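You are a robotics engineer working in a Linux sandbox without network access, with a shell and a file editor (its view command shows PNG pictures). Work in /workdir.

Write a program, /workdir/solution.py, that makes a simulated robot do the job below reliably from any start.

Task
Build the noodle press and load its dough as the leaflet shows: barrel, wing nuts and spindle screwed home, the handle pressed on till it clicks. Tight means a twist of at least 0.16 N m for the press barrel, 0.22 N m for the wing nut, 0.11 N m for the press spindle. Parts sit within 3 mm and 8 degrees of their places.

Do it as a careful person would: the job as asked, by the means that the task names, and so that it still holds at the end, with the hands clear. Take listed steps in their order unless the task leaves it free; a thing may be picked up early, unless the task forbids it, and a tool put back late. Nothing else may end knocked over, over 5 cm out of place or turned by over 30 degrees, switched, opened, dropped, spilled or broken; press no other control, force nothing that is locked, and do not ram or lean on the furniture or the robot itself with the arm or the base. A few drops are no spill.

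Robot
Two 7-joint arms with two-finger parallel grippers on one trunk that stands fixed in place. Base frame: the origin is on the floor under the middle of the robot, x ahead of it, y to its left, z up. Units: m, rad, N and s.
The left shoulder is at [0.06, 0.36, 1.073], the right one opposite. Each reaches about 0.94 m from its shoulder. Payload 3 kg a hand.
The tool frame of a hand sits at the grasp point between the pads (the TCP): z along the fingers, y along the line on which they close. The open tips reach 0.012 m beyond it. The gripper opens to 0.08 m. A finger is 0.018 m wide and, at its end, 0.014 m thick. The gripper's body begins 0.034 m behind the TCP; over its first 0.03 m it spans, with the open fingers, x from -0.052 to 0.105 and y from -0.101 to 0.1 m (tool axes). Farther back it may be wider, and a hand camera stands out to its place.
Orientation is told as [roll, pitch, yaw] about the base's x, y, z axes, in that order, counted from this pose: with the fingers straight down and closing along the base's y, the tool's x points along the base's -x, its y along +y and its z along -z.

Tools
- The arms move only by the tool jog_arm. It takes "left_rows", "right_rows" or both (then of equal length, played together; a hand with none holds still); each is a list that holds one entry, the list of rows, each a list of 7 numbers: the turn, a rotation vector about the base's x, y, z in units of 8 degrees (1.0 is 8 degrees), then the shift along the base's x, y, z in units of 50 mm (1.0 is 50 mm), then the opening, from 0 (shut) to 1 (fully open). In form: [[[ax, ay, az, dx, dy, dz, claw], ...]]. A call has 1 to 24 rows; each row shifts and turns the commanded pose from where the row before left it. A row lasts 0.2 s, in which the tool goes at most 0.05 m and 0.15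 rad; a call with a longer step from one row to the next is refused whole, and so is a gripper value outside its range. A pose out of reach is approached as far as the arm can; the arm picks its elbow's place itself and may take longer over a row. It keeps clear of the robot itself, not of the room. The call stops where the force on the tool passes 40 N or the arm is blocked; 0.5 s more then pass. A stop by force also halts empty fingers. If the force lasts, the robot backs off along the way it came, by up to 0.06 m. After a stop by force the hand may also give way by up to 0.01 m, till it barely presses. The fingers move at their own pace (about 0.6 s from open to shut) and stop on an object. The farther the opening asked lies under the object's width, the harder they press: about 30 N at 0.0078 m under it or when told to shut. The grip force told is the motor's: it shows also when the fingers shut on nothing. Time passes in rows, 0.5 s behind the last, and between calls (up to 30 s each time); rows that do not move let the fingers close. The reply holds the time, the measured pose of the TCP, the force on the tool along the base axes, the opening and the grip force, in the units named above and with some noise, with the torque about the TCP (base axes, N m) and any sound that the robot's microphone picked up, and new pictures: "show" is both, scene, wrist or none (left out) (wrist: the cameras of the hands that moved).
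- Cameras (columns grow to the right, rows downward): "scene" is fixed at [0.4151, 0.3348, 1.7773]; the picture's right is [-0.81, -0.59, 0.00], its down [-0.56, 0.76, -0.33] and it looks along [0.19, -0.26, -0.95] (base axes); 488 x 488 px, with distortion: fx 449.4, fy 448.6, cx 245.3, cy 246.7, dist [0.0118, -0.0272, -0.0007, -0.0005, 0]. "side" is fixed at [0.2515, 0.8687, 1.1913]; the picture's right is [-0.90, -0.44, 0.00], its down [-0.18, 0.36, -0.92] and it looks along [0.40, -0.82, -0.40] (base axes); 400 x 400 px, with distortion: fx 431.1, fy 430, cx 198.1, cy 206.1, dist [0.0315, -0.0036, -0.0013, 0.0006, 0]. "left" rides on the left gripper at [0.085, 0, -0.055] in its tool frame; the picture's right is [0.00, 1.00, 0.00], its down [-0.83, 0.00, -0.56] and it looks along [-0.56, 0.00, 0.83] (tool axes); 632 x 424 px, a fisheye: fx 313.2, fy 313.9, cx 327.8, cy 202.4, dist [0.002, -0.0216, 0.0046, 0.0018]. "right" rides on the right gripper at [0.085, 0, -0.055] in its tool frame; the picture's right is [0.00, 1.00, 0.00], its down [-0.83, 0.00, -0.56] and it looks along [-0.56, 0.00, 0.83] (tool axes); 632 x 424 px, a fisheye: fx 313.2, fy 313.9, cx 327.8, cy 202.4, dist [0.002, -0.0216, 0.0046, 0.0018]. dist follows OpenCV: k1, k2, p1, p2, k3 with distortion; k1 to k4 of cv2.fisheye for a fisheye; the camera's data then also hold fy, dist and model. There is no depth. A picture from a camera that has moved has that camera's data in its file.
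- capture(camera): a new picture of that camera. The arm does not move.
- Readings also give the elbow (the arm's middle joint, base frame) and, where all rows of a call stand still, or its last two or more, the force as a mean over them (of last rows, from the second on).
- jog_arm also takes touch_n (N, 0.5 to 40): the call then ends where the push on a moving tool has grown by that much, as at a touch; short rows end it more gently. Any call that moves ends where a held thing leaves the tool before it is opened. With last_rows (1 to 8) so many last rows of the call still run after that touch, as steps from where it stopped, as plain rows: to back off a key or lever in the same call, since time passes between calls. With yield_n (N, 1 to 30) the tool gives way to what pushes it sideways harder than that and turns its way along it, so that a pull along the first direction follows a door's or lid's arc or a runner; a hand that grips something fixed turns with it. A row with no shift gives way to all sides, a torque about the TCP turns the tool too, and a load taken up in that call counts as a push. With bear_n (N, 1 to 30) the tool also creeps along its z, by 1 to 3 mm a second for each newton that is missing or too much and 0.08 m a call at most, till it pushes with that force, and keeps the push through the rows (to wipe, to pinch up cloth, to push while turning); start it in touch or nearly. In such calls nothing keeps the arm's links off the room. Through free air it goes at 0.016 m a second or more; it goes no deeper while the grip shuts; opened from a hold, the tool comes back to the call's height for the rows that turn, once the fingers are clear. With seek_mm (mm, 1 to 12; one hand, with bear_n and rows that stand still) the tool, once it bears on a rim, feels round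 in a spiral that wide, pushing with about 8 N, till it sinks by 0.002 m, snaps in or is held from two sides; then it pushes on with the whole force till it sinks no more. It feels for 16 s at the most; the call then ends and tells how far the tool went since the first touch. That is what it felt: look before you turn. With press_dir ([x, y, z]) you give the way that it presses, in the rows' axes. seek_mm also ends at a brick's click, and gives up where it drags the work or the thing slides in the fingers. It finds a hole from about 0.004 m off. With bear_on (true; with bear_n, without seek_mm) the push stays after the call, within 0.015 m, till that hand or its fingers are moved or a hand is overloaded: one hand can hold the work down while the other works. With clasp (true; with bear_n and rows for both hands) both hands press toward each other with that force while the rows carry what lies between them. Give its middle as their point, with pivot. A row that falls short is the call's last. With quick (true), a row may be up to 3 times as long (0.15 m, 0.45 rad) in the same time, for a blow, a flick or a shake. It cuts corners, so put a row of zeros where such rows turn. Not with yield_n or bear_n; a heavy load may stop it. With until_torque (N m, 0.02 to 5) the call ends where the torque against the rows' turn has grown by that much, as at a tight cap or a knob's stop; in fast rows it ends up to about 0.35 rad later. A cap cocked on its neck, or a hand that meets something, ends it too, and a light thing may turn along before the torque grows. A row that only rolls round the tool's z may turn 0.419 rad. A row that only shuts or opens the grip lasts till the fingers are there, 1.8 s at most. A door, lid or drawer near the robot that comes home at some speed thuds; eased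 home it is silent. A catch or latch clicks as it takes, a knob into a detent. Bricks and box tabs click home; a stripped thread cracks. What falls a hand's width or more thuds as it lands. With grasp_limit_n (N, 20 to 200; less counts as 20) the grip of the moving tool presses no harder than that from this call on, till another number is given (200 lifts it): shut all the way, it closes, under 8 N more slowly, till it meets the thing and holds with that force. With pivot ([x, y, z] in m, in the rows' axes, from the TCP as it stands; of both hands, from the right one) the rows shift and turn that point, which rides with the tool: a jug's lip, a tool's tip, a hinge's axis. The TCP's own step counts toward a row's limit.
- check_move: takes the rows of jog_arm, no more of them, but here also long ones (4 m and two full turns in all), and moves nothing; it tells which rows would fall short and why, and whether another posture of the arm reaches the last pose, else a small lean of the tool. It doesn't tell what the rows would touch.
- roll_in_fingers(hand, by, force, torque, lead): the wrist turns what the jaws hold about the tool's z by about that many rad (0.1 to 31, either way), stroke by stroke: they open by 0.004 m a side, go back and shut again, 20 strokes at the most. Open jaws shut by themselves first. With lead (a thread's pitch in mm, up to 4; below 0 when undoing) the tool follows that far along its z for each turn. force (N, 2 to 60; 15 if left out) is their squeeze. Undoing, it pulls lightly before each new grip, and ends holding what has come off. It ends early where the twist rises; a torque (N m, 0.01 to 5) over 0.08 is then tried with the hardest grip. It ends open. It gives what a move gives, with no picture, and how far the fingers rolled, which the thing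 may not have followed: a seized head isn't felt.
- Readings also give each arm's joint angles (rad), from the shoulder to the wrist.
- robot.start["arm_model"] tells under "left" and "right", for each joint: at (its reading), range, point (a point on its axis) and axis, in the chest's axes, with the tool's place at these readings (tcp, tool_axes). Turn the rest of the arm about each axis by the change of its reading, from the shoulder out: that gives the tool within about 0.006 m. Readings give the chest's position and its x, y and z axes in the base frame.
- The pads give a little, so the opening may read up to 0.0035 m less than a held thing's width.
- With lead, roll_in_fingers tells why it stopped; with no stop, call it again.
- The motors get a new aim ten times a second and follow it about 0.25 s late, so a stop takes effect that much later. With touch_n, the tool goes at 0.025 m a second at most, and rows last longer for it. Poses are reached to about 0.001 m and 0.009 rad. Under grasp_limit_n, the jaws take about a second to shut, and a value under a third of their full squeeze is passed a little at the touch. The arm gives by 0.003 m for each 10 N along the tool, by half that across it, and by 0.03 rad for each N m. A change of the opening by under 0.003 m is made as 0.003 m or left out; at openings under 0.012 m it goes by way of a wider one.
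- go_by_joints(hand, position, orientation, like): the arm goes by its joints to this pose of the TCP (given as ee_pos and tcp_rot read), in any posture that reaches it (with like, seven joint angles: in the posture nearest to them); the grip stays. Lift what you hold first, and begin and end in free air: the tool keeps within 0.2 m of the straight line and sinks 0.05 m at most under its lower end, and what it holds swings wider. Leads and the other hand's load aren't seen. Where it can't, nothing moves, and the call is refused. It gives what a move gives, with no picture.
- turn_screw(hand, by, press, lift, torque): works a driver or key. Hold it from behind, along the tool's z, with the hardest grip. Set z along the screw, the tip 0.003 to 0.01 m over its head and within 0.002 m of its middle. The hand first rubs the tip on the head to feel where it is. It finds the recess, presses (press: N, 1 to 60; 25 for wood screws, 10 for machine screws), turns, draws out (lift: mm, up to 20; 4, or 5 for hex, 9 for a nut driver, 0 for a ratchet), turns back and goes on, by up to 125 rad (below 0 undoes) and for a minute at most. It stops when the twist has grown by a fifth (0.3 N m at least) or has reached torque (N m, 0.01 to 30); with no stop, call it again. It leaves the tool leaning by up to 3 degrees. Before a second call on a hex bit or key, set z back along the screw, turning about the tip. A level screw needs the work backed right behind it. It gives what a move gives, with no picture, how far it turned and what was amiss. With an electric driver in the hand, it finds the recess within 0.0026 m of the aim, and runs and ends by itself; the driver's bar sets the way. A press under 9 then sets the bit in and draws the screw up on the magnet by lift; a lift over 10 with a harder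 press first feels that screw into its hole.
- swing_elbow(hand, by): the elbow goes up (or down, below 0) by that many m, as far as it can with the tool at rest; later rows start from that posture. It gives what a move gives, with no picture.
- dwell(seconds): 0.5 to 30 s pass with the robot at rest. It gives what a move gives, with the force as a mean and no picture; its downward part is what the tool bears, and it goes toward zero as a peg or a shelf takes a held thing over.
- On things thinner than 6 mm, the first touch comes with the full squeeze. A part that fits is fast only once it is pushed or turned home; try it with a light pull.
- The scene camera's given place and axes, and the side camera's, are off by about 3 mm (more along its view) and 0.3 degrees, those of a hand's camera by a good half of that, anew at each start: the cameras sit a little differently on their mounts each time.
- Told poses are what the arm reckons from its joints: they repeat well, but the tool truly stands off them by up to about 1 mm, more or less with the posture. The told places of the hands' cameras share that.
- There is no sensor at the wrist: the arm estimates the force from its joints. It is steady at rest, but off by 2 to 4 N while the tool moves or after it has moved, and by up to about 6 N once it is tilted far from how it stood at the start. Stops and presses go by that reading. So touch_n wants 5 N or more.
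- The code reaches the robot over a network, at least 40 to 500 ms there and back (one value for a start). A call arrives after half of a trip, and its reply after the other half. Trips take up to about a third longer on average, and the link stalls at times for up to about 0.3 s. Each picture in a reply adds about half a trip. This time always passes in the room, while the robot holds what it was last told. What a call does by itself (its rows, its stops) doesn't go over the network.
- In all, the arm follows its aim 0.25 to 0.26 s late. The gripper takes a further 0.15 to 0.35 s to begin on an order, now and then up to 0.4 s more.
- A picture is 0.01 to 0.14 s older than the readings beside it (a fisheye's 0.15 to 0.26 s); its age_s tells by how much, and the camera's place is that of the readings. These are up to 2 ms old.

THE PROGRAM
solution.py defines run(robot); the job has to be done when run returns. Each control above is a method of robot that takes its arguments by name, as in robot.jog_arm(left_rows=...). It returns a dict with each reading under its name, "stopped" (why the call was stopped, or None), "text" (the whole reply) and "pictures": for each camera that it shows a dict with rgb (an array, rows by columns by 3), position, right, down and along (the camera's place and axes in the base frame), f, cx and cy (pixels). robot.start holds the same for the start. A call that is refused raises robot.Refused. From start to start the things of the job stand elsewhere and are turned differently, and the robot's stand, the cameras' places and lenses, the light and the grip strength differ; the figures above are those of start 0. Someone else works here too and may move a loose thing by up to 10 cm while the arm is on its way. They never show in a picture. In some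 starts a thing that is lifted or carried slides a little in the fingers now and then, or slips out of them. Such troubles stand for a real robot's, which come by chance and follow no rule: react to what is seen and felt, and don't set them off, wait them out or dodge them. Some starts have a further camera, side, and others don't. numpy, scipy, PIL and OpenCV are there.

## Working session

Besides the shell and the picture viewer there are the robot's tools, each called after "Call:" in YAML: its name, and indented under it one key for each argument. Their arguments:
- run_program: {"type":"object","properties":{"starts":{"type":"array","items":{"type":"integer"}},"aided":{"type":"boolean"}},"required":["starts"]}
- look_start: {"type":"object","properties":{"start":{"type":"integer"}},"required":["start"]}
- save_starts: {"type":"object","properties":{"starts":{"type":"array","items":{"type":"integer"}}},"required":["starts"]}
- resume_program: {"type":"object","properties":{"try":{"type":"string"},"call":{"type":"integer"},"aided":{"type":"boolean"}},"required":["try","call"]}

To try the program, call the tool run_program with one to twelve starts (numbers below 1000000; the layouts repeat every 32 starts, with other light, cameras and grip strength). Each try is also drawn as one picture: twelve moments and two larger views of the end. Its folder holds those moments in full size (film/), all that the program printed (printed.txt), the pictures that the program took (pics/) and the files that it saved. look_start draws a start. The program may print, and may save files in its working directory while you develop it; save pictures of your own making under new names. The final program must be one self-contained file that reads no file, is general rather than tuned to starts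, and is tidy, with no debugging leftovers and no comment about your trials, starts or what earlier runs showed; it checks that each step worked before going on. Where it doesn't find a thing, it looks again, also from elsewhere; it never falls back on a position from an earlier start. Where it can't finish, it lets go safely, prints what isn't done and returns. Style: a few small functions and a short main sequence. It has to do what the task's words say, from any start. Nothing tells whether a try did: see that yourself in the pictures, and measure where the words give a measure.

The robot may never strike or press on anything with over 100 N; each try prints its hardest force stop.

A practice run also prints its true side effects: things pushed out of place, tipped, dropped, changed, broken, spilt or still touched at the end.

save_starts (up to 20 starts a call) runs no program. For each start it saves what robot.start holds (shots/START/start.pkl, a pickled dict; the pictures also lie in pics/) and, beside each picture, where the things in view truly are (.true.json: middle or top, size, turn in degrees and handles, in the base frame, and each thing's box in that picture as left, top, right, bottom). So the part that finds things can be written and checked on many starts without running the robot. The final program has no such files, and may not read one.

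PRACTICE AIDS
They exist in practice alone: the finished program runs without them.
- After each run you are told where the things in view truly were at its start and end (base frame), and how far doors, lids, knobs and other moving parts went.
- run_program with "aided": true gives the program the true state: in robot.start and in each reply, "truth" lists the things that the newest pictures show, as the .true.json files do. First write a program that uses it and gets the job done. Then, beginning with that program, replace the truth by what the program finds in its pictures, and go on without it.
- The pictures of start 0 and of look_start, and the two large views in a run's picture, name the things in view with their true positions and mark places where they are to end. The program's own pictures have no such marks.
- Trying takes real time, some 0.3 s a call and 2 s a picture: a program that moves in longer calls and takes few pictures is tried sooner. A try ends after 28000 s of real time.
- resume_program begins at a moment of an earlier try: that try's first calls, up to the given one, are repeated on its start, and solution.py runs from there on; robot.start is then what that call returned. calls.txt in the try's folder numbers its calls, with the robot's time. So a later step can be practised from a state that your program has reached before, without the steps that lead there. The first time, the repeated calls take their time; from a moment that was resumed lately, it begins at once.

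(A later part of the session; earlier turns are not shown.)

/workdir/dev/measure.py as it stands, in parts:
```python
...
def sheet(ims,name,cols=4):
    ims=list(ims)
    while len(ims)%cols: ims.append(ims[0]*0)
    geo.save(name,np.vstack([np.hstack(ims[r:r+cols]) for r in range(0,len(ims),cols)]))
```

Call:
run_program:
  starts: [0,1,2,3,4,5,6,7,8,9,10,11]

```text
start 0: the program ran to its end; ended at 11 s after 12 calls; force stops 0; side effects: none; picture: runs/024_start0/film.png
truly, at the start (base frame, m): press stand middle [0.747, 0.067, 0.832], turned -88.0 degrees; noodle bowl middle [0.73, 0.398, 0.762], turned -96.0 degrees; barrel cradle middle [0.582, 0.164, 0.758], turned 25.0 degrees; noodle disc middle [0.611, 0.246, 0.755], turned -95.0 degrees; press piston middle [0.6, -0.285, 0.758], turned -90.0 degrees; press bridge middle [0.566, 0.423, 0.762], turned 51.0 degrees; dough lump middle [0.6, -0.117, 0.756], turned -90.0 degrees; spacer tube middle [0.795, -0.11, 0.789], turned -90.0 degrees; dough lump middle [0.6, -0.192, 0.756], turned -90.0 degrees; spacer tube middle [0.795, -0.165, 0.789], turned -90.0 degrees; press barrel middle [0.711, 0.264, 0.774], turned -96.0 degrees; wing nut middle [0.69, -0.115, 0.754], turned -90.0 degrees; wing nut middle [0.69, -0.28, 0.754], turned -90.0 degrees; press spindle middle [0.715, -0.205, 0.782], turned -90.0 degrees; press handle middle [0.795, -0.255, 0.753], turned -90.0 degrees; red tray middle [0.695, -0.2, 0.755], turned -90.0 degrees
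truly, at the end (base frame, m): press stand middle [0.747, 0.067, 0.832], turned -88.0 degrees; noodle bowl middle [0.73, 0.398, 0.762], turned -96.0 degrees; barrel cradle middle [0.582, 0.164, 0.758], turned 25.0 degrees; noodle disc middle [0.611, 0.246, 0.755], turned -95.0 degrees; press piston middle [0.6, -0.285, 0.758], turned -90.0 degrees; press bridge middle [0.566, 0.423, 0.762], turned 51.0 degrees; dough lump middle [0.6, -0.117, 0.756], turned -90.0 degrees; spacer tube middle [0.795, -0.11, 0.789], turned -90.0 degrees; dough lump middle [0.6, -0.192, 0.756], turned -90.0 degrees; spacer tube middle [0.795, -0.165, 0.789], turned -90.0 degrees; press barrel middle [0.711, 0.264, 0.774], turned -96.0 degrees; wing nut middle [0.69, -0.115, 0.754], turned -90.0 degrees; wing nut middle [0.69, -0.28, 0.754], turned -90.0 degrees; press spindle middle [0.715, -0.205, 0.782], turned -90.0 degrees; press handle middle [0.795, -0.255, 0.753], turned -90.0 degrees; blue tray middle [0.705, 0.325, 0.746], turned -96.0 degrees
   travel 1.8s [0.17, -0.63, 0.0, 2.7, 0.0, 1.08, 0.17] [0.169, -0.634, 0.003, 2.698, 0.002, 1.077, 0.175] [-0.5  0.7 -0.1] None
   travel 3.1s [0.39, -0.55, 0.0, 2.64, 0.0, 1.05, 0.39] [0.4, -0.55, -0.009, 2.637, -0.007, 1.054, 0.396] [ 0.3 -0.2  0.5] None
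   travel 3.3s [0.12, -0.15, 0.0, 2.27, 0.0, 1.02, 0.12] [0.147, -0.145, -0.024, 2.267, -0.003, 1.023, 0.127] [ 0.3  0.5 -0.3] None
   travel 3.7s [0.28, -0.1, 0.0, 2.22, 0.0, 1.03, 0.28] [0.281, -0.098, -0.003, 2.213, 0.0, 1.028, 0.278] [ 0.7  0.2 -0.2] None
   travel 3.8s [0.09, 0.3, 0.0, 1.7, 0.0, 1.14, 0.09] [0.124, 0.297, -0.035, 1.7, 0.012, 1.145, 0.089] [-0.3 -0.2 -0.2] None
   travel 3.9s [0.22, 0.34, 0.0, 1.64, 0.0, 1.16, 0.22] [0.237, 0.339, -0.026, 1.641, 0.01, 1.166, 0.209] [0.5 0.2 0.2] None

start 1: the program ran to its end; ended at 14 s after 12 calls; force stops 0; side effects: none; picture: runs/024_start1/film.png
truly, at the start (base frame, m): press stand middle [0.662, 0.059, 0.832], turned -66.0 degrees; noodle bowl middle [0.601, 0.415, 0.762], turned -86.0 degrees; barrel cradle middle [0.474, 0.181, 0.76], turned -44.0 degrees; noodle disc middle [0.509, 0.245, 0.755], turned -86.0 degrees; press piston middle [0.5, -0.285, 0.758], turned -90.0 degrees; press bridge middle [0.713, 0.293, 0.762], turned 106.0 degrees; dough lump middle [0.5, -0.117, 0.756], turned -90.0 degrees; spacer tube middle [0.695, -0.11, 0.789], turned -90.0 degrees; dough lump middle [0.5, -0.192, 0.756], turned -90.0 degrees; spacer tube middle [0.695, -0.165, 0.789], turned -90.0 degrees; press barrel middle [0.604, 0.28, 0.774], turned -86.0 degrees; wing nut middle [0.59, -0.115, 0.754], turned -90.0 degrees; wing nut middle [0.59, -0.28, 0.754], turned -90.0 degrees; press spindle middle [0.615, -0.205, 0.782], turned -90.0 degrees; press handle middle [0.695, -0.255, 0.753], turned -90.0 degrees; red tray middle [0.595, -0.2, 0.755], turned -90.0 degrees
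truly, at the end (base frame, m): press stand middle [0.662, 0.059, 0.832], turned -66.0 degrees; noodle bowl middle [0.601, 0.415, 0.762], turned -86.0 degrees; barrel cradle middle [0.474, 0.181, 0.76], turned -44.0 degrees; noodle disc middle [0.509, 0.245, 0.755], turned -86.0 degrees; press piston middle [0.5, -0.285, 0.758], turned -90.0 degrees; press bridge middle [0.713, 0.293, 0.762], turned 106.0 degrees; dough lump middle [0.5, -0.117, 0.756], turned -90.0 degrees; spacer tube middle [0.695, -0.11, 0.789], turned -90.0 degrees; dough lump middle [0.5, -0.192, 0.756], turned -90.0 degrees; spacer tube middle [0.695, -0.165, 0.789], turned -90.0 degrees; press barrel middle [0.604, 0.28, 0.774], turned -86.0 degrees; wing nut middle [0.59, -0.115, 0.754], turned -90.0 degrees; wing nut middle [0.59, -0.28, 0.754], turned -90.0 degrees; press spindle middle [0.615, -0.205, 0.782], turned -90.0 degrees; press handle middle [0.695, -0.255, 0.753], turned -90.0 degrees; red tray middle [0.595, -0.2, 0.755], turned -90.0 degrees
   travel 1.9s [0.17, -0.63, 0.0, 2.7, 0.0, 1.08, 0.17] [0.173, -0.634, 0.003, 2.7, 0.0, 1.073, 0.175] [-0.4  0.  -0.1] None
   travel 3.4s [0.39, -0.55, 0.0, 2.64, 0.0, 1.05, 0.39] [0.403, -0.553, -0.01, 2.642, -0.01, 1.047, 0.401] [-0.4  0.1 -0.4] None
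   travel 4.3s [0.12, -0.15, 0.0, 2.27, 0.0, 1.02, 0.12] [0.148, -0.145, -0.026, 2.267, -0.009, 1.021, 0.126] [ 0.7  0.5 -0.3] None
   travel 4.5s [0.28, -0.1, 0.0, 2.22, 0.0, 1.03, 0.28] [0.291, -0.099, -0.012, 2.215, -0.002, 1.025, 0.281] [0.4 0.2 0.1] None
   travel 4.4s [0.09, 0.3, 0.0, 1.7, 0.0, 1.14, 0.09] [0.126, 0.297, -0.037, 1.702, 0.009, 1.143, 0.086] [ 0.3  0.  -0.2] None
   travel 4.6s [0.22, 0.34, 0.0, 1.64, 0.0, 1.16, 0.22] [0.246, 0.335, -0.035, 1.646, 0.012, 1.159, 0.209] [0.2 0.2 0.3] None

start 2: the program ran to its end; ended at 14 s after 12 calls; force stops 0; side effects: none; picture: runs/024_start2/film.png
truly, at the start (base frame, m): press stand middle [0.778, -0.028, 0.832], turned -82.0 degrees; noodle bowl middle [0.781, 0.308, 0.762], turned -84.0 degrees; barrel cradle middle [0.645, 0.281, 0.762], turned 146.0 degrees; noodle disc middle [0.695, 0.135, 0.755], turned -84.0 degrees; press piston middle [0.65, -0.385, 0.758], turned -90.0 degrees; press bridge middle [0.925, 0.333, 0.755], turned 101.0 degrees; dough lump middle [0.65, -0.217, 0.756], turned -90.0 degrees; spacer tube middle [0.845, -0.21, 0.789], turned -90.0 degrees; dough lump middle [0.65, -0.292, 0.756], turned -90.0 degrees; spacer tube middle [0.845, -0.265, 0.789], turned -90.0 degrees; press barrel middle [0.788, 0.173, 0.774], turned -84.0 degrees; wing nut middle [0.74, -0.215, 0.754], turned -90.0 degrees; wing nut middle [0.74, -0.38, 0.754], turned -90.0 degrees; press spindle middle [0.765, -0.305, 0.782], turned -90.0 degrees; press handle middle [0.845, -0.355, 0.753], turned -90.0 degrees; red tray middle [0.745, -0.3, 0.755], turned -90.0 degrees
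truly, at the end (base frame, m): press stand middle [0.778, -0.028, 0.832], turned -82.0 degrees; noodle bowl middle [0.781, 0.308, 0.762], turned -84.0 degrees; barrel cradle middle [0.645, 0.281, 0.762], turned 146.0 degrees; noodle disc middle [0.695, 0.135, 0.755], turned -84.0 degrees; press piston middle [0.65, -0.385, 0.758], turned -90.0 degrees; press bridge middle [0.925, 0.333, 0.755], turned 101.0 degrees; dough lump middle [0.65, -0.217, 0.756], turned -90.0 degrees; spacer tube middle [0.845, -0.21, 0.789], turned -90.0 degrees; dough lump middle [0.65, -0.292, 0.756], turned -90.0 degrees; spacer tube middle [0.845, -0.265, 0.789], turned -90.0 degrees; press barrel middle [0.788, 0.173, 0.774], turned -84.0 degrees; wing nut middle [0.74, -0.215, 0.754], turned -90.0 degrees; wing nut middle [0.74, -0.38, 0.754], turned -90.0 degrees; press spindle middle [0.765, -0.305, 0.782], turned -90.0 degrees; press handle middle [0.845, -0.355, 0.753], turned -90.0 degrees; red tray middle [0.745, -0.3, 0.755], turned -90.0 degrees
   travel 1.8s [0.17, -0.63, 0.0, 2.7, 0.0, 1.08, 0.17] [0.169, -0.635, 0.005, 2.702, 0.002, 1.068, 0.171] [-0.1 -0.1 -0.2] None
   travel 3.4s [0.39, -0.55, 0.0, 2.64, 0.0, 1.05, 0.39] [0.4, -0.552, -0.009, 2.641, -0.007, 1.051, 0.396] [-0.3 -0.1 -0.1] None
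   travel 4.4s [0.12, -0.15, 0.0, 2.27, 0.0, 1.02, 0.12] [0.145, -0.147, -0.023, 2.267, -0.007, 1.019, 0.124] [0.7 0.  0.1] None
   travel 4.5s [0.28, -0.1, 0.0, 2.22, 0.0, 1.03, 0.28] [0.276, -0.098, 0.0, 2.215, 0.002, 1.026, 0.276] [ 0.5 -0.4  0.1] None
   travel 4.6s [0.09, 0.3, 0.0, 1.7, 0.0, 1.14, 0.09] [0.124, 0.298, -0.033, 1.698, 0.009, 1.147, 0.087] [ 0.  -0.2 -0.1] None
   travel 4.8s [0.22, 0.34, 0.0, 1.64, 0.0, 1.16, 0.22] [0.234, 0.337, -0.023, 1.642, 0.009, 1.162, 0.209] [ 0.6 -0.3  0.3] None

start 3: the program ran to its end; ended at 11 s after 12 calls; force stops 0; side effects: none; picture: runs/024_start3/film.png
truly, at the start (base frame, m): press stand middle [0.721, 0.039, 0.832], turned -86.0 degrees; noodle bowl middle [0.659, 0.361, 0.762], turned -88.0 degrees; barrel cradle middle [0.512, 0.283, 0.762], turned 63.0 degrees; noodle disc middle [0.563, 0.194, 0.755], turned -88.0 degrees; press piston middle [0.55, -0.335, 0.758], turned -90.0 degrees; press bridge middle [0.554, 0.128, 0.758], turned 163.0 degrees; dough lump middle [0.55, -0.167, 0.756], turned -90.0 degrees; spacer tube middle [0.745, -0.16, 0.789], turned -90.0 degrees; dough lump middle [0.55, -0.242, 0.756], turned -90.0 degrees; spacer tube middle [0.745, -0.215, 0.789], turned -90.0 degrees; press barrel middle [0.659, 0.226, 0.774], turned -88.0 degrees; wing nut middle [0.64, -0.165, 0.754], turned -90.0 degrees; wing nut middle [0.64, -0.33, 0.754], turned -90.0 degrees; press spindle middle [0.665, -0.255, 0.782], turned -90.0 degrees; press handle middle [0.745, -0.305, 0.753], turned -90.0 degrees; red tray middle [0.645, -0.25, 0.755], turned -90.0 degrees
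truly, at the end (base frame, m): press stand middle [0.721, 0.039, 0.832], turned -86.0 degrees; noodle bowl middle [0.659, 0.361, 0.762], turned -88.0 degrees; barrel cradle middle [0.512, 0.283, 0.762], turned 63.0 degrees; noodle disc middle [0.563, 0.194, 0.755], turned -88.0 degrees; press piston middle [0.55, -0.335, 0.758], turned -90.0 degrees; press bridge middle [0.554, 0.128, 0.758], turned 163.0 degrees; dough lump middle [0.55, -0.167, 0.756], turned -90.0 degrees; spacer tube middle [0.745, -0.16, 0.789], turned -90.0 degrees; dough lump middle [0.55, -0.242, 0.756], turned -90.0 degrees; spacer tube middle [0.745, -0.215, 0.789], turned -90.0 degrees; press barrel middle [0.659, 0.226, 0.774], turned -88.0 degrees; wing nut middle [0.64, -0.165, 0.754], turned -90.0 degrees; wing nut middle [0.64, -0.33, 0.754], turned -90.0 degrees; press spindle middle [0.665, -0.255, 0.782], turned -90.0 degrees; press handle middle [0.745, -0.305, 0.753], turned -90.0 degrees; red tray middle [0.645, -0.25, 0.755], turned -90.0 degrees
   travel 1.9s [0.17, -0.63, 0.0, 2.7, 0.0, 1.08, 0.17] [0.182, -0.637, -0.005, 2.702, -0.007, 1.07, 0.18] [-0.3  0.2 -0.1] None
   travel 3.5s [0.39, -0.55, 0.0, 2.64, 0.0, 1.05, 0.39] [0.398, -0.552, -0.005, 2.641, -0.005, 1.051, 0.396] [-0.4 -0.1 -0.2] None
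   travel 3.5s [0.12, -0.15, 0.0, 2.27, 0.0, 1.02, 0.12] [0.162, -0.145, -0.04, 2.265, -0.003, 1.021, 0.122] [ 0.9 -0.1 -0.1] None
   travel 3.6s [0.28, -0.1, 0.0, 2.22, 0.0, 1.03, 0.28] [0.347, -0.099, -0.068, 2.217, -0.007, 1.026, 0.283] [-0.1  0.  -0.5] None
   travel 3.7s [0.09, 0.3, 0.0, 1.7, 0.0, 1.14, 0.09] [0.138, 0.298, -0.051, 1.698, 0.019, 1.145, 0.08] [ 0.6 -0.2 -0.1] None
   travel 3.7s [0.22, 0.34, 0.0, 1.64, 0.0, 1.16, 0.22] [0.209, 0.337, 0.007, 1.642, -0.002, 1.162, 0.216] [ 0.2  0.  -0.3] None

start 4: the program ran to its end; ended at 16 s after 12 calls; force stops 0; side effects: none; picture: runs/024_start4/film.png
truly, at the start (base frame, m): press stand middle [0.798, -0.041, 0.832], turned -88.0 degrees; noodle bowl middle [0.761, 0.327, 0.762], turned -88.0 degrees; barrel cradle middle [0.623, 0.082, 0.759], turned -61.0 degrees; noodle disc middle [0.663, 0.161, 0.755], turned -88.0 degrees; press piston middle [0.65, -0.385, 0.758], turned -90.0 degrees; press bridge middle [0.878, 0.157, 0.762], turned 57.0 degrees; dough lump middle [0.65, -0.217, 0.756], turned -90.0 degrees; spacer tube middle [0.845, -0.21, 0.789], turned -90.0 degrees; dough lump middle [0.65, -0.292, 0.756], turned -90.0 degrees; spacer tube middle [0.845, -0.265, 0.789], turned -90.0 degrees; press barrel middle [0.759, 0.192, 0.774], turned -88.0 degrees; wing nut middle [0.74, -0.215, 0.754], turned -90.0 degrees; wing nut middle [0.74, -0.38, 0.754], turned -90.0 degrees; press spindle middle [0.765, -0.305, 0.782], turned -90.0 degrees; press handle middle [0.845, -0.355, 0.753], turned -90.0 degrees; blue tray middle [0.745, 0.251, 0.746], turned -88.0 degrees
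truly, at the end (base frame, m): press stand middle [0.798, -0.041, 0.832], turned -88.0 degrees; noodle bowl middle [0.761, 0.327, 0.762], turned -88.0 degrees; barrel cradle middle [0.623, 0.082, 0.759], turned -61.0 degrees; noodle disc middle [0.663, 0.161, 0.755], turned -88.0 degrees; press piston middle [0.65, -0.385, 0.758], turned -90.0 degrees; press bridge middle [0.878, 0.157, 0.762], turned 57.0 degrees; dough lump middle [0.65, -0.217, 0.756], turned -90.0 degrees; spacer tube middle [0.845, -0.21, 0.789], turned -90.0 degrees; dough lump middle [0.65, -0.292, 0.756], turned -90.0 degrees; spacer tube middle [0.845, -0.265, 0.789], turned -90.0 degrees; press barrel middle [0.759, 0.192, 0.774], turned -88.0 degrees; wing nut middle [0.74, -0.215, 0.754], turned -90.0 degrees; wing nut middle [0.74, -0.38, 0.754], turned -90.0 degrees; press spindle middle [0.765, -0.305, 0.782], turned -90.0 degrees; press handle middle [0.845, -0.355, 0.753], turned -90.0 degrees; blue tray middle [0.745, 0.251, 0.746], turned -88.0 degrees
   travel 2.6s [0.17, -0.63, 0.0, 2.7, 0.0, 1.08, 0.17] [0.169, -0.634, 0.005, 2.7, 0.003, 1.073, 0.169] [-0.6  0.4 -0.5] None
   travel 4.2s [0.39, -0.55, 0.0, 2.64, 0.0, 1.05, 0.39] [0.401, -0.55, -0.009, 2.639, -0.009, 1.052, 0.4] [-0.2 -0.2  0.1] None
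   travel 4.5s [0.12, -0.15, 0.0, 2.27, 0.0, 1.02, 0.12] [0.145, -0.145, -0.023, 2.267, -0.003, 1.019, 0.122] [ 0.4  0.2 -0.5] None
   travel 5.4s [0.28, -0.1, 0.0, 2.22, 0.0, 1.03, 0.28] [0.295, -0.103, -0.014, 2.215, -0.005, 1.031, 0.284] [-0.8  0.7  1.5] None
   travel 5.4s [0.09, 0.3, 0.0, 1.7, 0.0, 1.14, 0.09] [0.122, 0.297, -0.033, 1.7, 0.01, 1.145, 0.086] [ 0.3 -0.1  0. ] None
   travel 5.6s [0.22, 0.34, 0.0, 1.64, 0.0, 1.16, 0.22] [0.248, 0.339, -0.037, 1.641, 0.01, 1.164, 0.209] [ 0.   0.3 -0.1] None

start 5: the program ran to its end; ended at 12 s after 12 calls; force stops 0; side effects: none; picture: runs/024_start5/film.png
truly, at the start (base frame, m): press stand middle [0.526, 0.063, 0.832], turned -95.0 degrees; noodle bowl middle [0.505, 0.41, 0.762], turned -90.0 degrees; barrel cradle middle [0.402, 0.374, 0.762], turned -90.0 degrees; noodle disc middle [0.403, 0.246, 0.755], turned -90.0 degrees; press piston middle [0.4, -0.285, 0.758], turned -90.0 degrees; press bridge middle [0.488, 0.496, 0.749], turned -176.0 degrees; dough lump middle [0.4, -0.117, 0.756], turned -90.0 degrees; spacer tube middle [0.595, -0.11, 0.789], turned -90.0 degrees; dough lump middle [0.4, -0.192, 0.756], turned -90.0 degrees; spacer tube middle [0.595, -0.165, 0.789], turned -90.0 degrees; press barrel middle [0.5, 0.275, 0.774], turned -90.0 degrees; wing nut middle [0.49, -0.115, 0.754], turned -90.0 degrees; wing nut middle [0.49, -0.28, 0.754], turned -90.0 degrees; press spindle middle [0.515, -0.205, 0.782], turned -90.0 degrees; press handle middle [0.595, -0.255, 0.753], turned -90.0 degrees; red tray middle [0.495, -0.2, 0.755], turned -90.0 degrees
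truly, at the end (base frame, m): press stand middle [0.526, 0.063, 0.832], turned -95.0 degrees; noodle bowl middle [0.505, 0.41, 0.762], turned -90.0 degrees; barrel cradle middle [0.402, 0.374, 0.762], turned -90.0 degrees; noodle disc middle [0.403, 0.246, 0.755], turned -90.0 degrees; press piston middle [0.4, -0.285, 0.758], turned -90.0 degrees; press bridge middle [0.488, 0.496, 0.749], turned -176.0 degrees; dough lump middle [0.4, -0.117, 0.756], turned -90.0 degrees; spacer tube middle [0.595, -0.11, 0.789], turned -90.0 degrees; dough lump middle [0.4, -0.192, 0.756], turned -90.0 degrees; spacer tube middle [0.595, -0.165, 0.789], turned -90.0 degrees; press barrel middle [0.5, 0.275, 0.774], turned -90.0 degrees; wing nut middle [0.49, -0.115, 0.754], turned -90.0 degrees; wing nut middle [0.49, -0.28, 0.754], turned -90.0 degrees; press spindle middle [0.515, -0.205, 0.782], turned -90.0 degrees; press handle middle [0.595, -0.255, 0.753], turned -90.0 degrees; leaflet middle [0.83, 0.04, 0.873], turned -97.0 degrees
   travel 2.0s [0.17, -0.63, 0.0, 2.7, 0.0, 1.08, 0.17] [0.166, -0.632, 0.009, 2.698, 0.005, 1.073, 0.171] [-0.1 -0.1 -0.3] None
   travel 3.3s [0.39, -0.55, 0.0, 2.64, 0.0, 1.05, 0.39] [0.398, -0.552, -0.007, 2.641, -0.007, 1.051, 0.396] [-0.2 -0.4  0.2] None
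   travel 3.5s [0.12, -0.15, 0.0, 2.27, 0.0, 1.02, 0.12] [0.14, -0.145, -0.017, 2.265, -0.005, 1.023, 0.122] [0.4 0.5 0. ] None
   travel 3.9s [0.28, -0.1, 0.0, 2.22, 0.0, 1.03, 0.28] [0.284, -0.099, -0.005, 2.217, -0.002, 1.025, 0.278] [ 0.1 -0.3 -0.3] None
   travel 3.9s [0.09, 0.3, 0.0, 1.7, 0.0, 1.14, 0.09] [0.119, 0.298, -0.028, 1.698, 0.009, 1.147, 0.087] [0.3 0.3 0.1] None
   travel 4.0s [0.22, 0.34, 0.0, 1.64, 0.0, 1.16, 0.22] [0.239, 0.337, -0.028, 1.644, 0.009, 1.161, 0.209] [-0.1  0.1 -0.1] None

start 6: the program ran to its end; ended at 11 s after 12 calls; force stops 0; side effects: none; picture: runs/024_start6/film.png
truly, at the start (base frame, m): press stand middle [0.662, -0.015, 0.832], turned -75.0 degrees; noodle bowl middle [0.606, 0.322, 0.762], turned -91.0 degrees; barrel cradle middle [0.477, 0.267, 0.762], turned -62.0 degrees; noodle disc middle [0.5, 0.16, 0.755], turned -91.0 degrees; press piston middle [0.5, -0.385, 0.758], turned -90.0 degrees; press bridge middle [0.692, 0.285, 0.762], turned -91.0 degrees; dough lump middle [0.5, -0.217, 0.756], turned -90.0 degrees; spacer tube middle [0.695, -0.21, 0.789], turned -90.0 degrees; dough lump middle [0.5, -0.292, 0.756], turned -90.0 degrees; spacer tube middle [0.695, -0.265, 0.789], turned -90.0 degrees; press barrel middle [0.598, 0.187, 0.774], turned -91.0 degrees; wing nut middle [0.59, -0.215, 0.754], turned -90.0 degrees; wing nut middle [0.59, -0.38, 0.754], turned -90.0 degrees; press spindle middle [0.615, -0.305, 0.782], turned -90.0 degrees; press handle middle [0.695, -0.355, 0.753], turned -90.0 degrees; red tray middle [0.595, -0.3, 0.755], turned -90.0 degrees
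truly, at the end (base frame, m): press stand middle [0.662, -0.015, 0.832], turned -75.0 degrees; noodle bowl middle [0.606, 0.322, 0.762], turned -91.0 degrees; barrel cradle middle [0.477, 0.267, 0.762], turned -62.0 degrees; noodle disc middle [0.5, 0.16, 0.755], turned -91.0 degrees; press piston middle [0.5, -0.385, 0.758], turned -90.0 degrees; press bridge middle [0.692, 0.285, 0.762], turned -91.0 degrees; dough lump middle [0.5, -0.217, 0.756], turned -90.0 degrees; spacer tube middle [0.695, -0.21, 0.789], turned -90.0 degrees; dough lump middle [0.5, -0.292, 0.756], turned -90.0 degrees; spacer tube middle [0.695, -0.265, 0.789], turned -90.0 degrees; press barrel middle [0.598, 0.187, 0.774], turned -91.0 degrees; wing nut middle [0.59, -0.215, 0.754], turned -90.0 degrees; wing nut middle [0.59, -0.38, 0.754], turned -90.0 degrees; press spindle middle [0.615, -0.305, 0.782], turned -90.0 degrees; press handle middle [0.695, -0.355, 0.753], turned -90.0 degrees; blue tray middle [0.587, 0.247, 0.746], turned -91.0 degrees
   travel 1.7s [0.17, -0.63, 0.0, 2.7, 0.0, 1.08, 0.17] [0.173, -0.628, 0.002, 2.697, 0.002, 1.077, 0.169] [-0.1  0.4 -0.5] None
   travel 3.0s [0.39, -0.55, 0.0, 2.64, 0.0, 1.05, 0.39] [0.401, -0.548, -0.009, 2.635, -0.009, 1.056, 0.398] [0.3 0.  0.2] None
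   travel 3.3s [0.12, -0.15, 0.0, 2.27, 0.0, 1.02, 0.12] [0.148, -0.145, -0.026, 2.265, -0.005, 1.026, 0.12] [0.3 0.4 0.1] None
   travel 3.7s [0.28, -0.1, 0.0, 2.22, 0.0, 1.03, 0.28] [0.298, -0.096, -0.021, 2.211, -0.003, 1.03, 0.279] [ 0.6  0.1 -0.3] None
   travel 3.8s [0.09, 0.3, 0.0, 1.7, 0.0, 1.14, 0.09] [0.126, 0.3, -0.037, 1.696, 0.01, 1.148, 0.082] [ 0.3  0.3 -0.3] None
   travel 3.9s [0.22, 0.34, 0.0, 1.64, 0.0, 1.16, 0.22] [0.251, 0.339, -0.042, 1.639, 0.016, 1.168, 0.206] [ 0.2  0.1 -0.3] None

start 7: the program ran to its end; ended at 13 s after 12 calls; force stops 0; side effects: none; picture: runs/024_start7/film.png
truly, at the start (base frame, m): press stand middle [0.559, 0.067, 0.832], turned -75.0 degrees; noodle bowl middle [0.53, 0.424, 0.762], turned -90.0 degrees; barrel cradle middle [0.387, 0.096, 0.749], turned -166.0 degrees; noodle disc middle [0.428, 0.261, 0.755], turned -90.0 degrees; press piston middle [0.412, -0.294, 0.758], turned -87.0 degrees; press bridge middle [0.694, 0.447, 0.757], turned -143.0 degrees; dough lump middle [0.404, -0.126, 0.756], turned -87.0 degrees; spacer tube middle [0.598, -0.11, 0.789], turned -87.0 degrees; dough lump middle [0.407, -0.201, 0.756], turned -87.0 degrees; spacer tube middle [0.601, -0.165, 0.789], turned -87.0 degrees; press barrel middle [0.525, 0.289, 0.774], turned -90.0 degrees; wing nut middle [0.494, -0.12, 0.754], turned -87.0 degrees; wing nut middle [0.501, -0.285, 0.754], turned -87.0 degrees; press spindle middle [0.523, -0.208, 0.782], turned -87.0 degrees; press handle middle [0.605, -0.255, 0.753], turned -87.0 degrees; blue tray middle [0.513, 0.349, 0.746], turned -90.0 degrees
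truly, at the end (base frame, m): press stand middle [0.559, 0.067, 0.832], turned -75.0 degrees; noodle bowl middle [0.53, 0.424, 0.762], turned -90.0 degrees; barrel cradle middle [0.387, 0.096, 0.749], turned -166.0 degrees; noodle disc middle [0.428, 0.261, 0.755], turned -90.0 degrees; press piston middle [0.412, -0.294, 0.758], turned -87.0 degrees; press bridge middle [0.694, 0.447, 0.757], turned -143.0 degrees; dough lump middle [0.404, -0.126, 0.756], turned -87.0 degrees; spacer tube middle [0.598, -0.11, 0.789], turned -87.0 degrees; dough lump middle [0.407, -0.201, 0.756], turned -87.0 degrees; spacer tube middle [0.601, -0.165, 0.789], turned -87.0 degrees; press barrel middle [0.525, 0.289, 0.774], turned -90.0 degrees; wing nut middle [0.494, -0.12, 0.754], turned -87.0 degrees; wing nut middle [0.501, -0.285, 0.754], turned -87.0 degrees; press spindle middle [0.523, -0.208, 0.782], turned -87.0 degrees; press handle middle [0.605, -0.255, 0.753], turned -87.0 degrees; leaflet middle [0.811, 0.072, 0.873], turned -82.0 degrees
   travel 1.9s [0.17, -0.63, 0.0, 2.7, 0.0, 1.08, 0.17] [0.15, -0.634, 0.024, 2.7, 0.016, 1.073, 0.161] [-0.4  0.1 -0.3] None
   travel 3.7s [0.39, -0.55, 0.0, 2.64, 0.0, 1.05, 0.39] [0.401, -0.552, -0.009, 2.641, -0.007, 1.051, 0.396] [-0.4 -0.2 -0.1] None
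   travel 4.1s [0.12, -0.15, 0.0, 2.27, 0.0, 1.02, 0.12] [0.122, -0.145, 0.0, 2.265, -0.002, 1.023, 0.12] [0.6 0.  0.2] None
   travel 4.1s [0.28, -0.1, 0.0, 2.22, 0.0, 1.03, 0.28] [0.274, -0.099, 0.003, 2.215, 0.0, 1.026, 0.278] [-0.2 -0.2 -0.1] None
   travel 4.4s [0.09, 0.3, 0.0, 1.7, 0.0, 1.14, 0.09] [0.103, 0.297, -0.012, 1.702, 0.003, 1.145, 0.091] [-0.1  0.3 -0.2] None
   travel 4.4s [0.22, 0.34, 0.0, 1.64, 0.0, 1.16, 0.22] [0.23, 0.337, -0.019, 1.644, 0.007, 1.164, 0.209] [-0.1 -0.5 -0.1] None

start 8: the program ran to its end; ended at 10 s after 12 calls; force stops 0; side effects: none; picture: runs/024_start8/film.png
truly, at the start (base frame, m): press stand middle [0.698, 0.077, 0.832], turned -95.0 degrees; noodle bowl middle [0.691, 0.428, 0.762], turned -88.0 degrees; barrel cradle middle [0.589, 0.39, 0.762], turned -88.0 degrees; noodle disc middle [0.593, 0.262, 0.755], turned -88.0 degrees; press piston middle [0.551, -0.293, 0.758], turned -88.0 degrees; press bridge middle [0.779, 0.396, 0.762], turned -88.0 degrees; dough lump middle [0.545, -0.126, 0.756], turned -88.0 degrees; spacer tube middle [0.739, -0.111, 0.789], turned -88.0 degrees; dough lump middle [0.548, -0.2, 0.756], turned -88.0 degrees; spacer tube middle [0.741, -0.166, 0.789], turned -88.0 degrees; press barrel middle [0.69, 0.293, 0.774], turned -88.0 degrees; wing nut middle [0.634, -0.12, 0.754], turned -88.0 degrees; wing nut middle [0.641, -0.285, 0.754], turned -88.0 degrees; press spindle middle [0.663, -0.209, 0.782], turned -88.0 degrees; press handle middle [0.745, -0.255, 0.753], turned -88.0 degrees; blue tray middle [0.676, 0.353, 0.746], turned -88.0 degrees
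truly, at the end (base frame, m): press stand middle [0.698, 0.077, 0.832], turned -95.0 degrees; noodle bowl middle [0.691, 0.428, 0.762], turned -88.0 degrees; barrel cradle middle [0.589, 0.39, 0.762], turned -88.0 degrees; noodle disc middle [0.593, 0.262, 0.755], turned -88.0 degrees; press piston middle [0.551, -0.293, 0.758], turned -88.0 degrees; press bridge middle [0.779, 0.396, 0.762], turned -88.0 degrees; dough lump middle [0.545, -0.126, 0.756], turned -88.0 degrees; spacer tube middle [0.739, -0.111, 0.789], turned -88.0 degrees; dough lump middle [0.548, -0.2, 0.756], turned -88.0 degrees; spacer tube middle [0.741, -0.166, 0.789], turned -88.0 degrees; press barrel middle [0.69, 0.293, 0.774], turned -88.0 degrees; wing nut middle [0.634, -0.12, 0.754], turned -88.0 degrees; wing nut middle [0.641, -0.285, 0.754], turned -88.0 degrees; press spindle middle [0.663, -0.209, 0.782], turned -88.0 degrees; press handle middle [0.745, -0.255, 0.753], turned -88.0 degrees; blue tray middle [0.676, 0.353, 0.746], turned -88.0 degrees
   travel 1.9s [0.17, -0.63, 0.0, 2.7, 0.0, 1.08, 0.17] [0.154, -0.634, 0.019, 2.698, 0.012, 1.075, 0.166] [-0.4  0.5  0.1] None
   travel 3.1s [0.39, -0.55, 0.0, 2.64, 0.0, 1.05, 0.39] [0.375, -0.553, 0.016, 2.642, 0.007, 1.049, 0.386] [-0.5 -0.1 -0.2] None
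   travel 2.9s [0.12, -0.15, 0.0, 2.27, 0.0, 1.02, 0.12] [0.127, -0.145, -0.005, 2.267, 0.0, 1.023, 0.124] [ 0.3 -0.1 -0.5] None
   travel 3.2s [0.28, -0.1, 0.0, 2.22, 0.0, 1.03, 0.28] [0.321, -0.099, -0.042, 2.217, -0.007, 1.026, 0.283] [-0.1  0.1 -0.1] None
   travel 3.3s [0.09, 0.3, 0.0, 1.7, 0.0, 1.14, 0.09] [0.108, 0.297, -0.017, 1.7, 0.005, 1.147, 0.091] [0.2 0.1 0.2] None
   travel 3.5s [0.22, 0.34, 0.0, 1.64, 0.0, 1.16, 0.22] [0.213, 0.335, 0.003, 1.644, -0.003, 1.161, 0.216] [0.3 0.4 0.3] None

start 9: the program ran to its end; ended at 10 s after 12 calls; force stops 0; side effects: none; picture: runs/024_start9/film.png
truly, at the start (base frame, m): press stand middle [0.76, 0.075, 0.832], turned -115.0 degrees; noodle bowl middle [0.722, 0.419, 0.762], turned -92.0 degrees; barrel cradle middle [0.597, 0.408, 0.762], turned -81.0 degrees; noodle disc middle [0.612, 0.26, 0.755], turned -92.0 degrees; press piston middle [0.6, -0.285, 0.758], turned -90.0 degrees; press bridge middle [0.893, 0.419, 0.749], turned 69.0 degrees; dough lump middle [0.6, -0.117, 0.756], turned -90.0 degrees; spacer tube middle [0.795, -0.11, 0.789], turned -90.0 degrees; dough lump middle [0.6, -0.192, 0.756], turned -90.0 degrees; spacer tube middle [0.795, -0.165, 0.789], turned -90.0 degrees; press barrel middle [0.71, 0.284, 0.774], turned -92.0 degrees; wing nut middle [0.69, -0.115, 0.754], turned -90.0 degrees; wing nut middle [0.69, -0.28, 0.754], turned -90.0 degrees; press spindle middle [0.715, -0.205, 0.782], turned -90.0 degrees; press handle middle [0.795, -0.255, 0.753], turned -90.0 degrees; red tray middle [0.695, -0.2, 0.755], turned -90.0 degrees
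truly, at the end (base frame, m): press stand middle [0.76, 0.075, 0.832], turned -115.0 degrees; noodle bowl middle [0.722, 0.419, 0.762], turned -92.0 degrees; barrel cradle middle [0.597, 0.408, 0.762], turned -81.0 degrees; noodle disc middle [0.612, 0.26, 0.755], turned -92.0 degrees; press piston middle [0.6, -0.285, 0.758], turned -90.0 degrees; press bridge middle [0.893, 0.419, 0.749], turned 69.0 degrees; dough lump middle [0.6, -0.117, 0.756], turned -90.0 degrees; spacer tube middle [0.795, -0.11, 0.789], turned -90.0 degrees; dough lump middle [0.6, -0.192, 0.756], turned -90.0 degrees; spacer tube middle [0.795, -0.165, 0.789], turned -90.0 degrees; press barrel middle [0.71, 0.284, 0.774], turned -92.0 degrees; wing nut middle [0.69, -0.115, 0.754], turned -90.0 degrees; wing nut middle [0.69, -0.28, 0.754], turned -90.0 degrees; press spindle middle [0.715, -0.205, 0.782], turned -90.0 degrees; press handle middle [0.795, -0.255, 0.753], turned -90.0 degrees; red tray middle [0.695, -0.2, 0.755], turned -90.0 degrees
   travel 1.6s [0.17, -0.63, 0.0, 2.7, 0.0, 1.08, 0.17] [0.175, -0.632, 0.002, 2.698, 0.0, 1.075, 0.171] [-0.3  0.3 -0.6] None
   travel 2.8s [0.39, -0.55, 0.0, 2.64, 0.0, 1.05, 0.39] [0.4, -0.552, -0.009, 2.641, -0.009, 1.051, 0.396] [-0.1 -0.4  0. ] None
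   travel 3.1s [0.12, -0.15, 0.0, 2.27, 0.0, 1.02, 0.12] [0.15, -0.143, -0.028, 2.265, -0.005, 1.023, 0.122] [ 0.5  0.2 -0.4] None
   travel 3.4s [0.28, -0.1, 0.0, 2.22, 0.0, 1.03, 0.28] [0.291, -0.099, -0.014, 2.215, -0.002, 1.028, 0.278] [ 0.  -0.3  0.1] None
   travel 3.5s [0.09, 0.3, 0.0, 1.7, 0.0, 1.14, 0.09] [0.127, 0.298, -0.038, 1.698, 0.01, 1.147, 0.082] [ 0.2  0.6 -0.3] None
   travel 3.7s [0.22, 0.34, 0.0, 1.64, 0.0, 1.16, 0.22] [0.246, 0.339, -0.037, 1.639, 0.014, 1.166, 0.206] [0.8 0.1 0.3] None

start 10: the program ran to its end; ended at 16 s after 12 calls; force stops 0; side effects: none; picture: runs/024_start10/film.png
truly, at the start (base frame, m): press stand middle [0.669, 0.055, 0.832], turned -98.0 degrees; noodle bowl middle [0.675, 0.408, 0.762], turned -95.0 degrees; barrel cradle middle [0.538, 0.475, 0.762], turned 175.0 degrees; noodle disc middle [0.559, 0.254, 0.755], turned -95.0 degrees; press piston middle [0.55, -0.285, 0.758], turned -90.0 degrees; press bridge middle [0.775, 0.266, 0.762], turned -106.0 degrees; dough lump middle [0.55, -0.117, 0.756], turned -90.0 degrees; spacer tube middle [0.745, -0.11, 0.789], turned -90.0 degrees; dough lump middle [0.55, -0.192, 0.756], turned -90.0 degrees; spacer tube middle [0.745, -0.165, 0.789], turned -90.0 degrees; press barrel middle [0.658, 0.274, 0.774], turned -95.0 degrees; wing nut middle [0.64, -0.115, 0.754], turned -90.0 degrees; wing nut middle [0.64, -0.28, 0.754], turned -90.0 degrees; press spindle middle [0.665, -0.205, 0.782], turned -90.0 degrees; press handle middle [0.745, -0.255, 0.753], turned -90.0 degrees; blue tray middle [0.651, 0.335, 0.746], turned -95.0 degrees
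truly, at the end (base frame, m): press stand middle [0.669, 0.055, 0.832], turned -98.0 degrees; noodle bowl middle [0.675, 0.408, 0.762], turned -95.0 degrees; barrel cradle middle [0.538, 0.475, 0.762], turned 175.0 degrees; noodle disc middle [0.559, 0.254, 0.755], turned -95.0 degrees; press piston middle [0.55, -0.285, 0.758], turned -90.0 degrees; press bridge middle [0.775, 0.266, 0.762], turned -106.0 degrees; dough lump middle [0.55, -0.117, 0.756], turned -90.0 degrees; spacer tube middle [0.745, -0.11, 0.789], turned -90.0 degrees; dough lump middle [0.55, -0.192, 0.756], turned -90.0 degrees; spacer tube middle [0.745, -0.165, 0.789], turned -90.0 degrees; press barrel middle [0.658, 0.274, 0.774], turned -95.0 degrees; wing nut middle [0.64, -0.115, 0.754], turned -90.0 degrees; wing nut middle [0.64, -0.28, 0.754], turned -90.0 degrees; press spindle middle [0.665, -0.205, 0.782], turned -90.0 degrees; press handle middle [0.745, -0.255, 0.753], turned -90.0 degrees; red tray middle [0.645, -0.2, 0.755], turned -90.0 degrees
   travel 2.2s [0.17, -0.63, 0.0, 2.7, 0.0, 1.08, 0.17] [0.157, -0.632, 0.016, 2.697, 0.01, 1.075, 0.166] [-0.2  0.2  0.3] None
   travel 4.0s [0.39, -0.55, 0.0, 2.64, 0.0, 1.05, 0.39] [0.4, -0.55, -0.007, 2.639, -0.007, 1.051, 0.398] [-0.1  0.2  0.1] None
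   travel 5.2s [0.12, -0.15, 0.0, 2.27, 0.0, 1.02, 0.12] [0.131, -0.145, -0.009, 2.265, -0.002, 1.023, 0.122] [ 0.4 -0.1 -0.1] None
   travel 5.4s [0.28, -0.1, 0.0, 2.22, 0.0, 1.03, 0.28] [0.295, -0.098, -0.016, 2.215, -0.002, 1.028, 0.279] [ 0.5 -0.2 -0.2] None
   travel 5.3s [0.09, 0.3, 0.0, 1.7, 0.0, 1.14, 0.09] [0.11, 0.298, -0.019, 1.7, 0.005, 1.147, 0.089] [ 0.1  0.5 -0.2] None
   travel 5.4s [0.22, 0.34, 0.0, 1.64, 0.0, 1.16, 0.22] [0.248, 0.337, -0.038, 1.641, 0.014, 1.166, 0.208] [0.3 0.3 0.4] None

start 11: the program ran to its end; ended at 12 s after 12 calls; force stops 0; side effects: none; picture: runs/024_start11/film.png
truly, at the start (base frame, m): press stand middle [0.774, 0.049, 0.832], turned -104.0 degrees; noodle bowl middle [0.715, 0.402, 0.762], turned -90.0 degrees; barrel cradle middle [0.612, 0.368, 0.762], turned -90.0 degrees; noodle disc middle [0.612, 0.24, 0.755], turned -90.0 degrees; press piston middle [0.594, -0.283, 0.758], turned -91.0 degrees; press bridge middle [0.83, 0.378, 0.762], turned -81.0 degrees; dough lump middle [0.597, -0.115, 0.756], turned -91.0 degrees; spacer tube middle [0.792, -0.111, 0.789], turned -91.0 degrees; dough lump middle [0.595, -0.19, 0.756], turned -91.0 degrees; spacer tube middle [0.791, -0.166, 0.789], turned -91.0 degrees; press barrel middle [0.709, 0.267, 0.774], turned -90.0 degrees; wing nut middle [0.687, -0.114, 0.754], turned -91.0 degrees; wing nut middle [0.684, -0.279, 0.754], turned -91.0 degrees; press spindle middle [0.71, -0.205, 0.782], turned -91.0 degrees; press handle middle [0.789, -0.256, 0.753], turned -91.0 degrees; red tray middle [0.69, -0.199, 0.755], turned -91.0 degrees
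truly, at the end (base frame, m): press stand middle [0.774, 0.049, 0.832], turned -104.0 degrees; noodle bowl middle [0.715, 0.402, 0.762], turned -90.0 degrees; barrel cradle middle [0.612, 0.368, 0.762], turned -90.0 degrees; noodle disc middle [0.612, 0.24, 0.755], turned -90.0 degrees; press piston middle [0.594, -0.283, 0.758], turned -91.0 degrees; press bridge middle [0.83, 0.378, 0.762], turned -81.0 degrees; dough lump middle [0.597, -0.115, 0.756], turned -91.0 degrees; spacer tube middle [0.792, -0.111, 0.789], turned -91.0 degrees; dough lump middle [0.595, -0.19, 0.756], turned -91.0 degrees; spacer tube middle [0.791, -0.166, 0.789], turned -91.0 degrees; press barrel middle [0.709, 0.267, 0.774], turned -90.0 degrees; wing nut middle [0.687, -0.114, 0.754], turned -91.0 degrees; wing nut middle [0.684, -0.279, 0.754], turned -91.0 degrees; press spindle middle [0.71, -0.205, 0.782], turned -91.0 degrees; press handle middle [0.789, -0.256, 0.753], turned -91.0 degrees; red tray middle [0.69, -0.199, 0.755], turned -91.0 degrees
   travel 1.8s [0.17, -0.63, 0.0, 2.7, 0.0, 1.08, 0.17] [0.159, -0.634, 0.014, 2.698, 0.007, 1.075, 0.168] [-0.2  0.7  0.5] None
   travel 3.6s [0.39, -0.55, 0.0, 2.64, 0.0, 1.05, 0.39] [0.403, -0.552, -0.01, 2.641, -0.009, 1.051, 0.401] [-0.2  0.   0.3] None
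   travel 4.1s [0.12, -0.15, 0.0, 2.27, 0.0, 1.02, 0.12] [0.134, -0.145, -0.01, 2.267, -0.005, 1.021, 0.124] [ 0.4 -0.1 -0.5] None
   travel 3.9s [0.28, -0.1, 0.0, 2.22, 0.0, 1.03, 0.28] [0.29, -0.098, -0.01, 2.213, -0.003, 1.028, 0.283] [0.1 0.8 0. ] None
   travel 3.9s [0.09, 0.3, 0.0, 1.7, 0.0, 1.14, 0.09] [0.113, 0.298, -0.021, 1.7, 0.003, 1.147, 0.091] [ 0.2 -0.3 -0.1] None
   travel 4.2s [0.22, 0.34, 0.0, 1.64, 0.0, 1.16, 0.22] [0.244, 0.337, -0.033, 1.644, 0.01, 1.162, 0.211] [ 0.2  0.2 -0.1] None
```

```bash
cd /workdir && cat > dev/sv.py <<'EOF'
import sys; sys.path.insert(0,'/workdir/dev')
import pickle, numpy as np, cv2, geo, measure
def load(s): return pickle.load(open(f'/workdir/runs/024_start{s}/survey.pkl','rb'))
EOF
python3 -c "
import sys; sys.path.insert(0,'dev')
from sv import *
ims=[]
for s in (0,2,4):
    d=load(s)
    for i in (2,3): ims.append(d[i][0]['rgb'][::-1,::-1])
measure.sheet(ims,'t.png',2)
"
```

```text
(no output)
```

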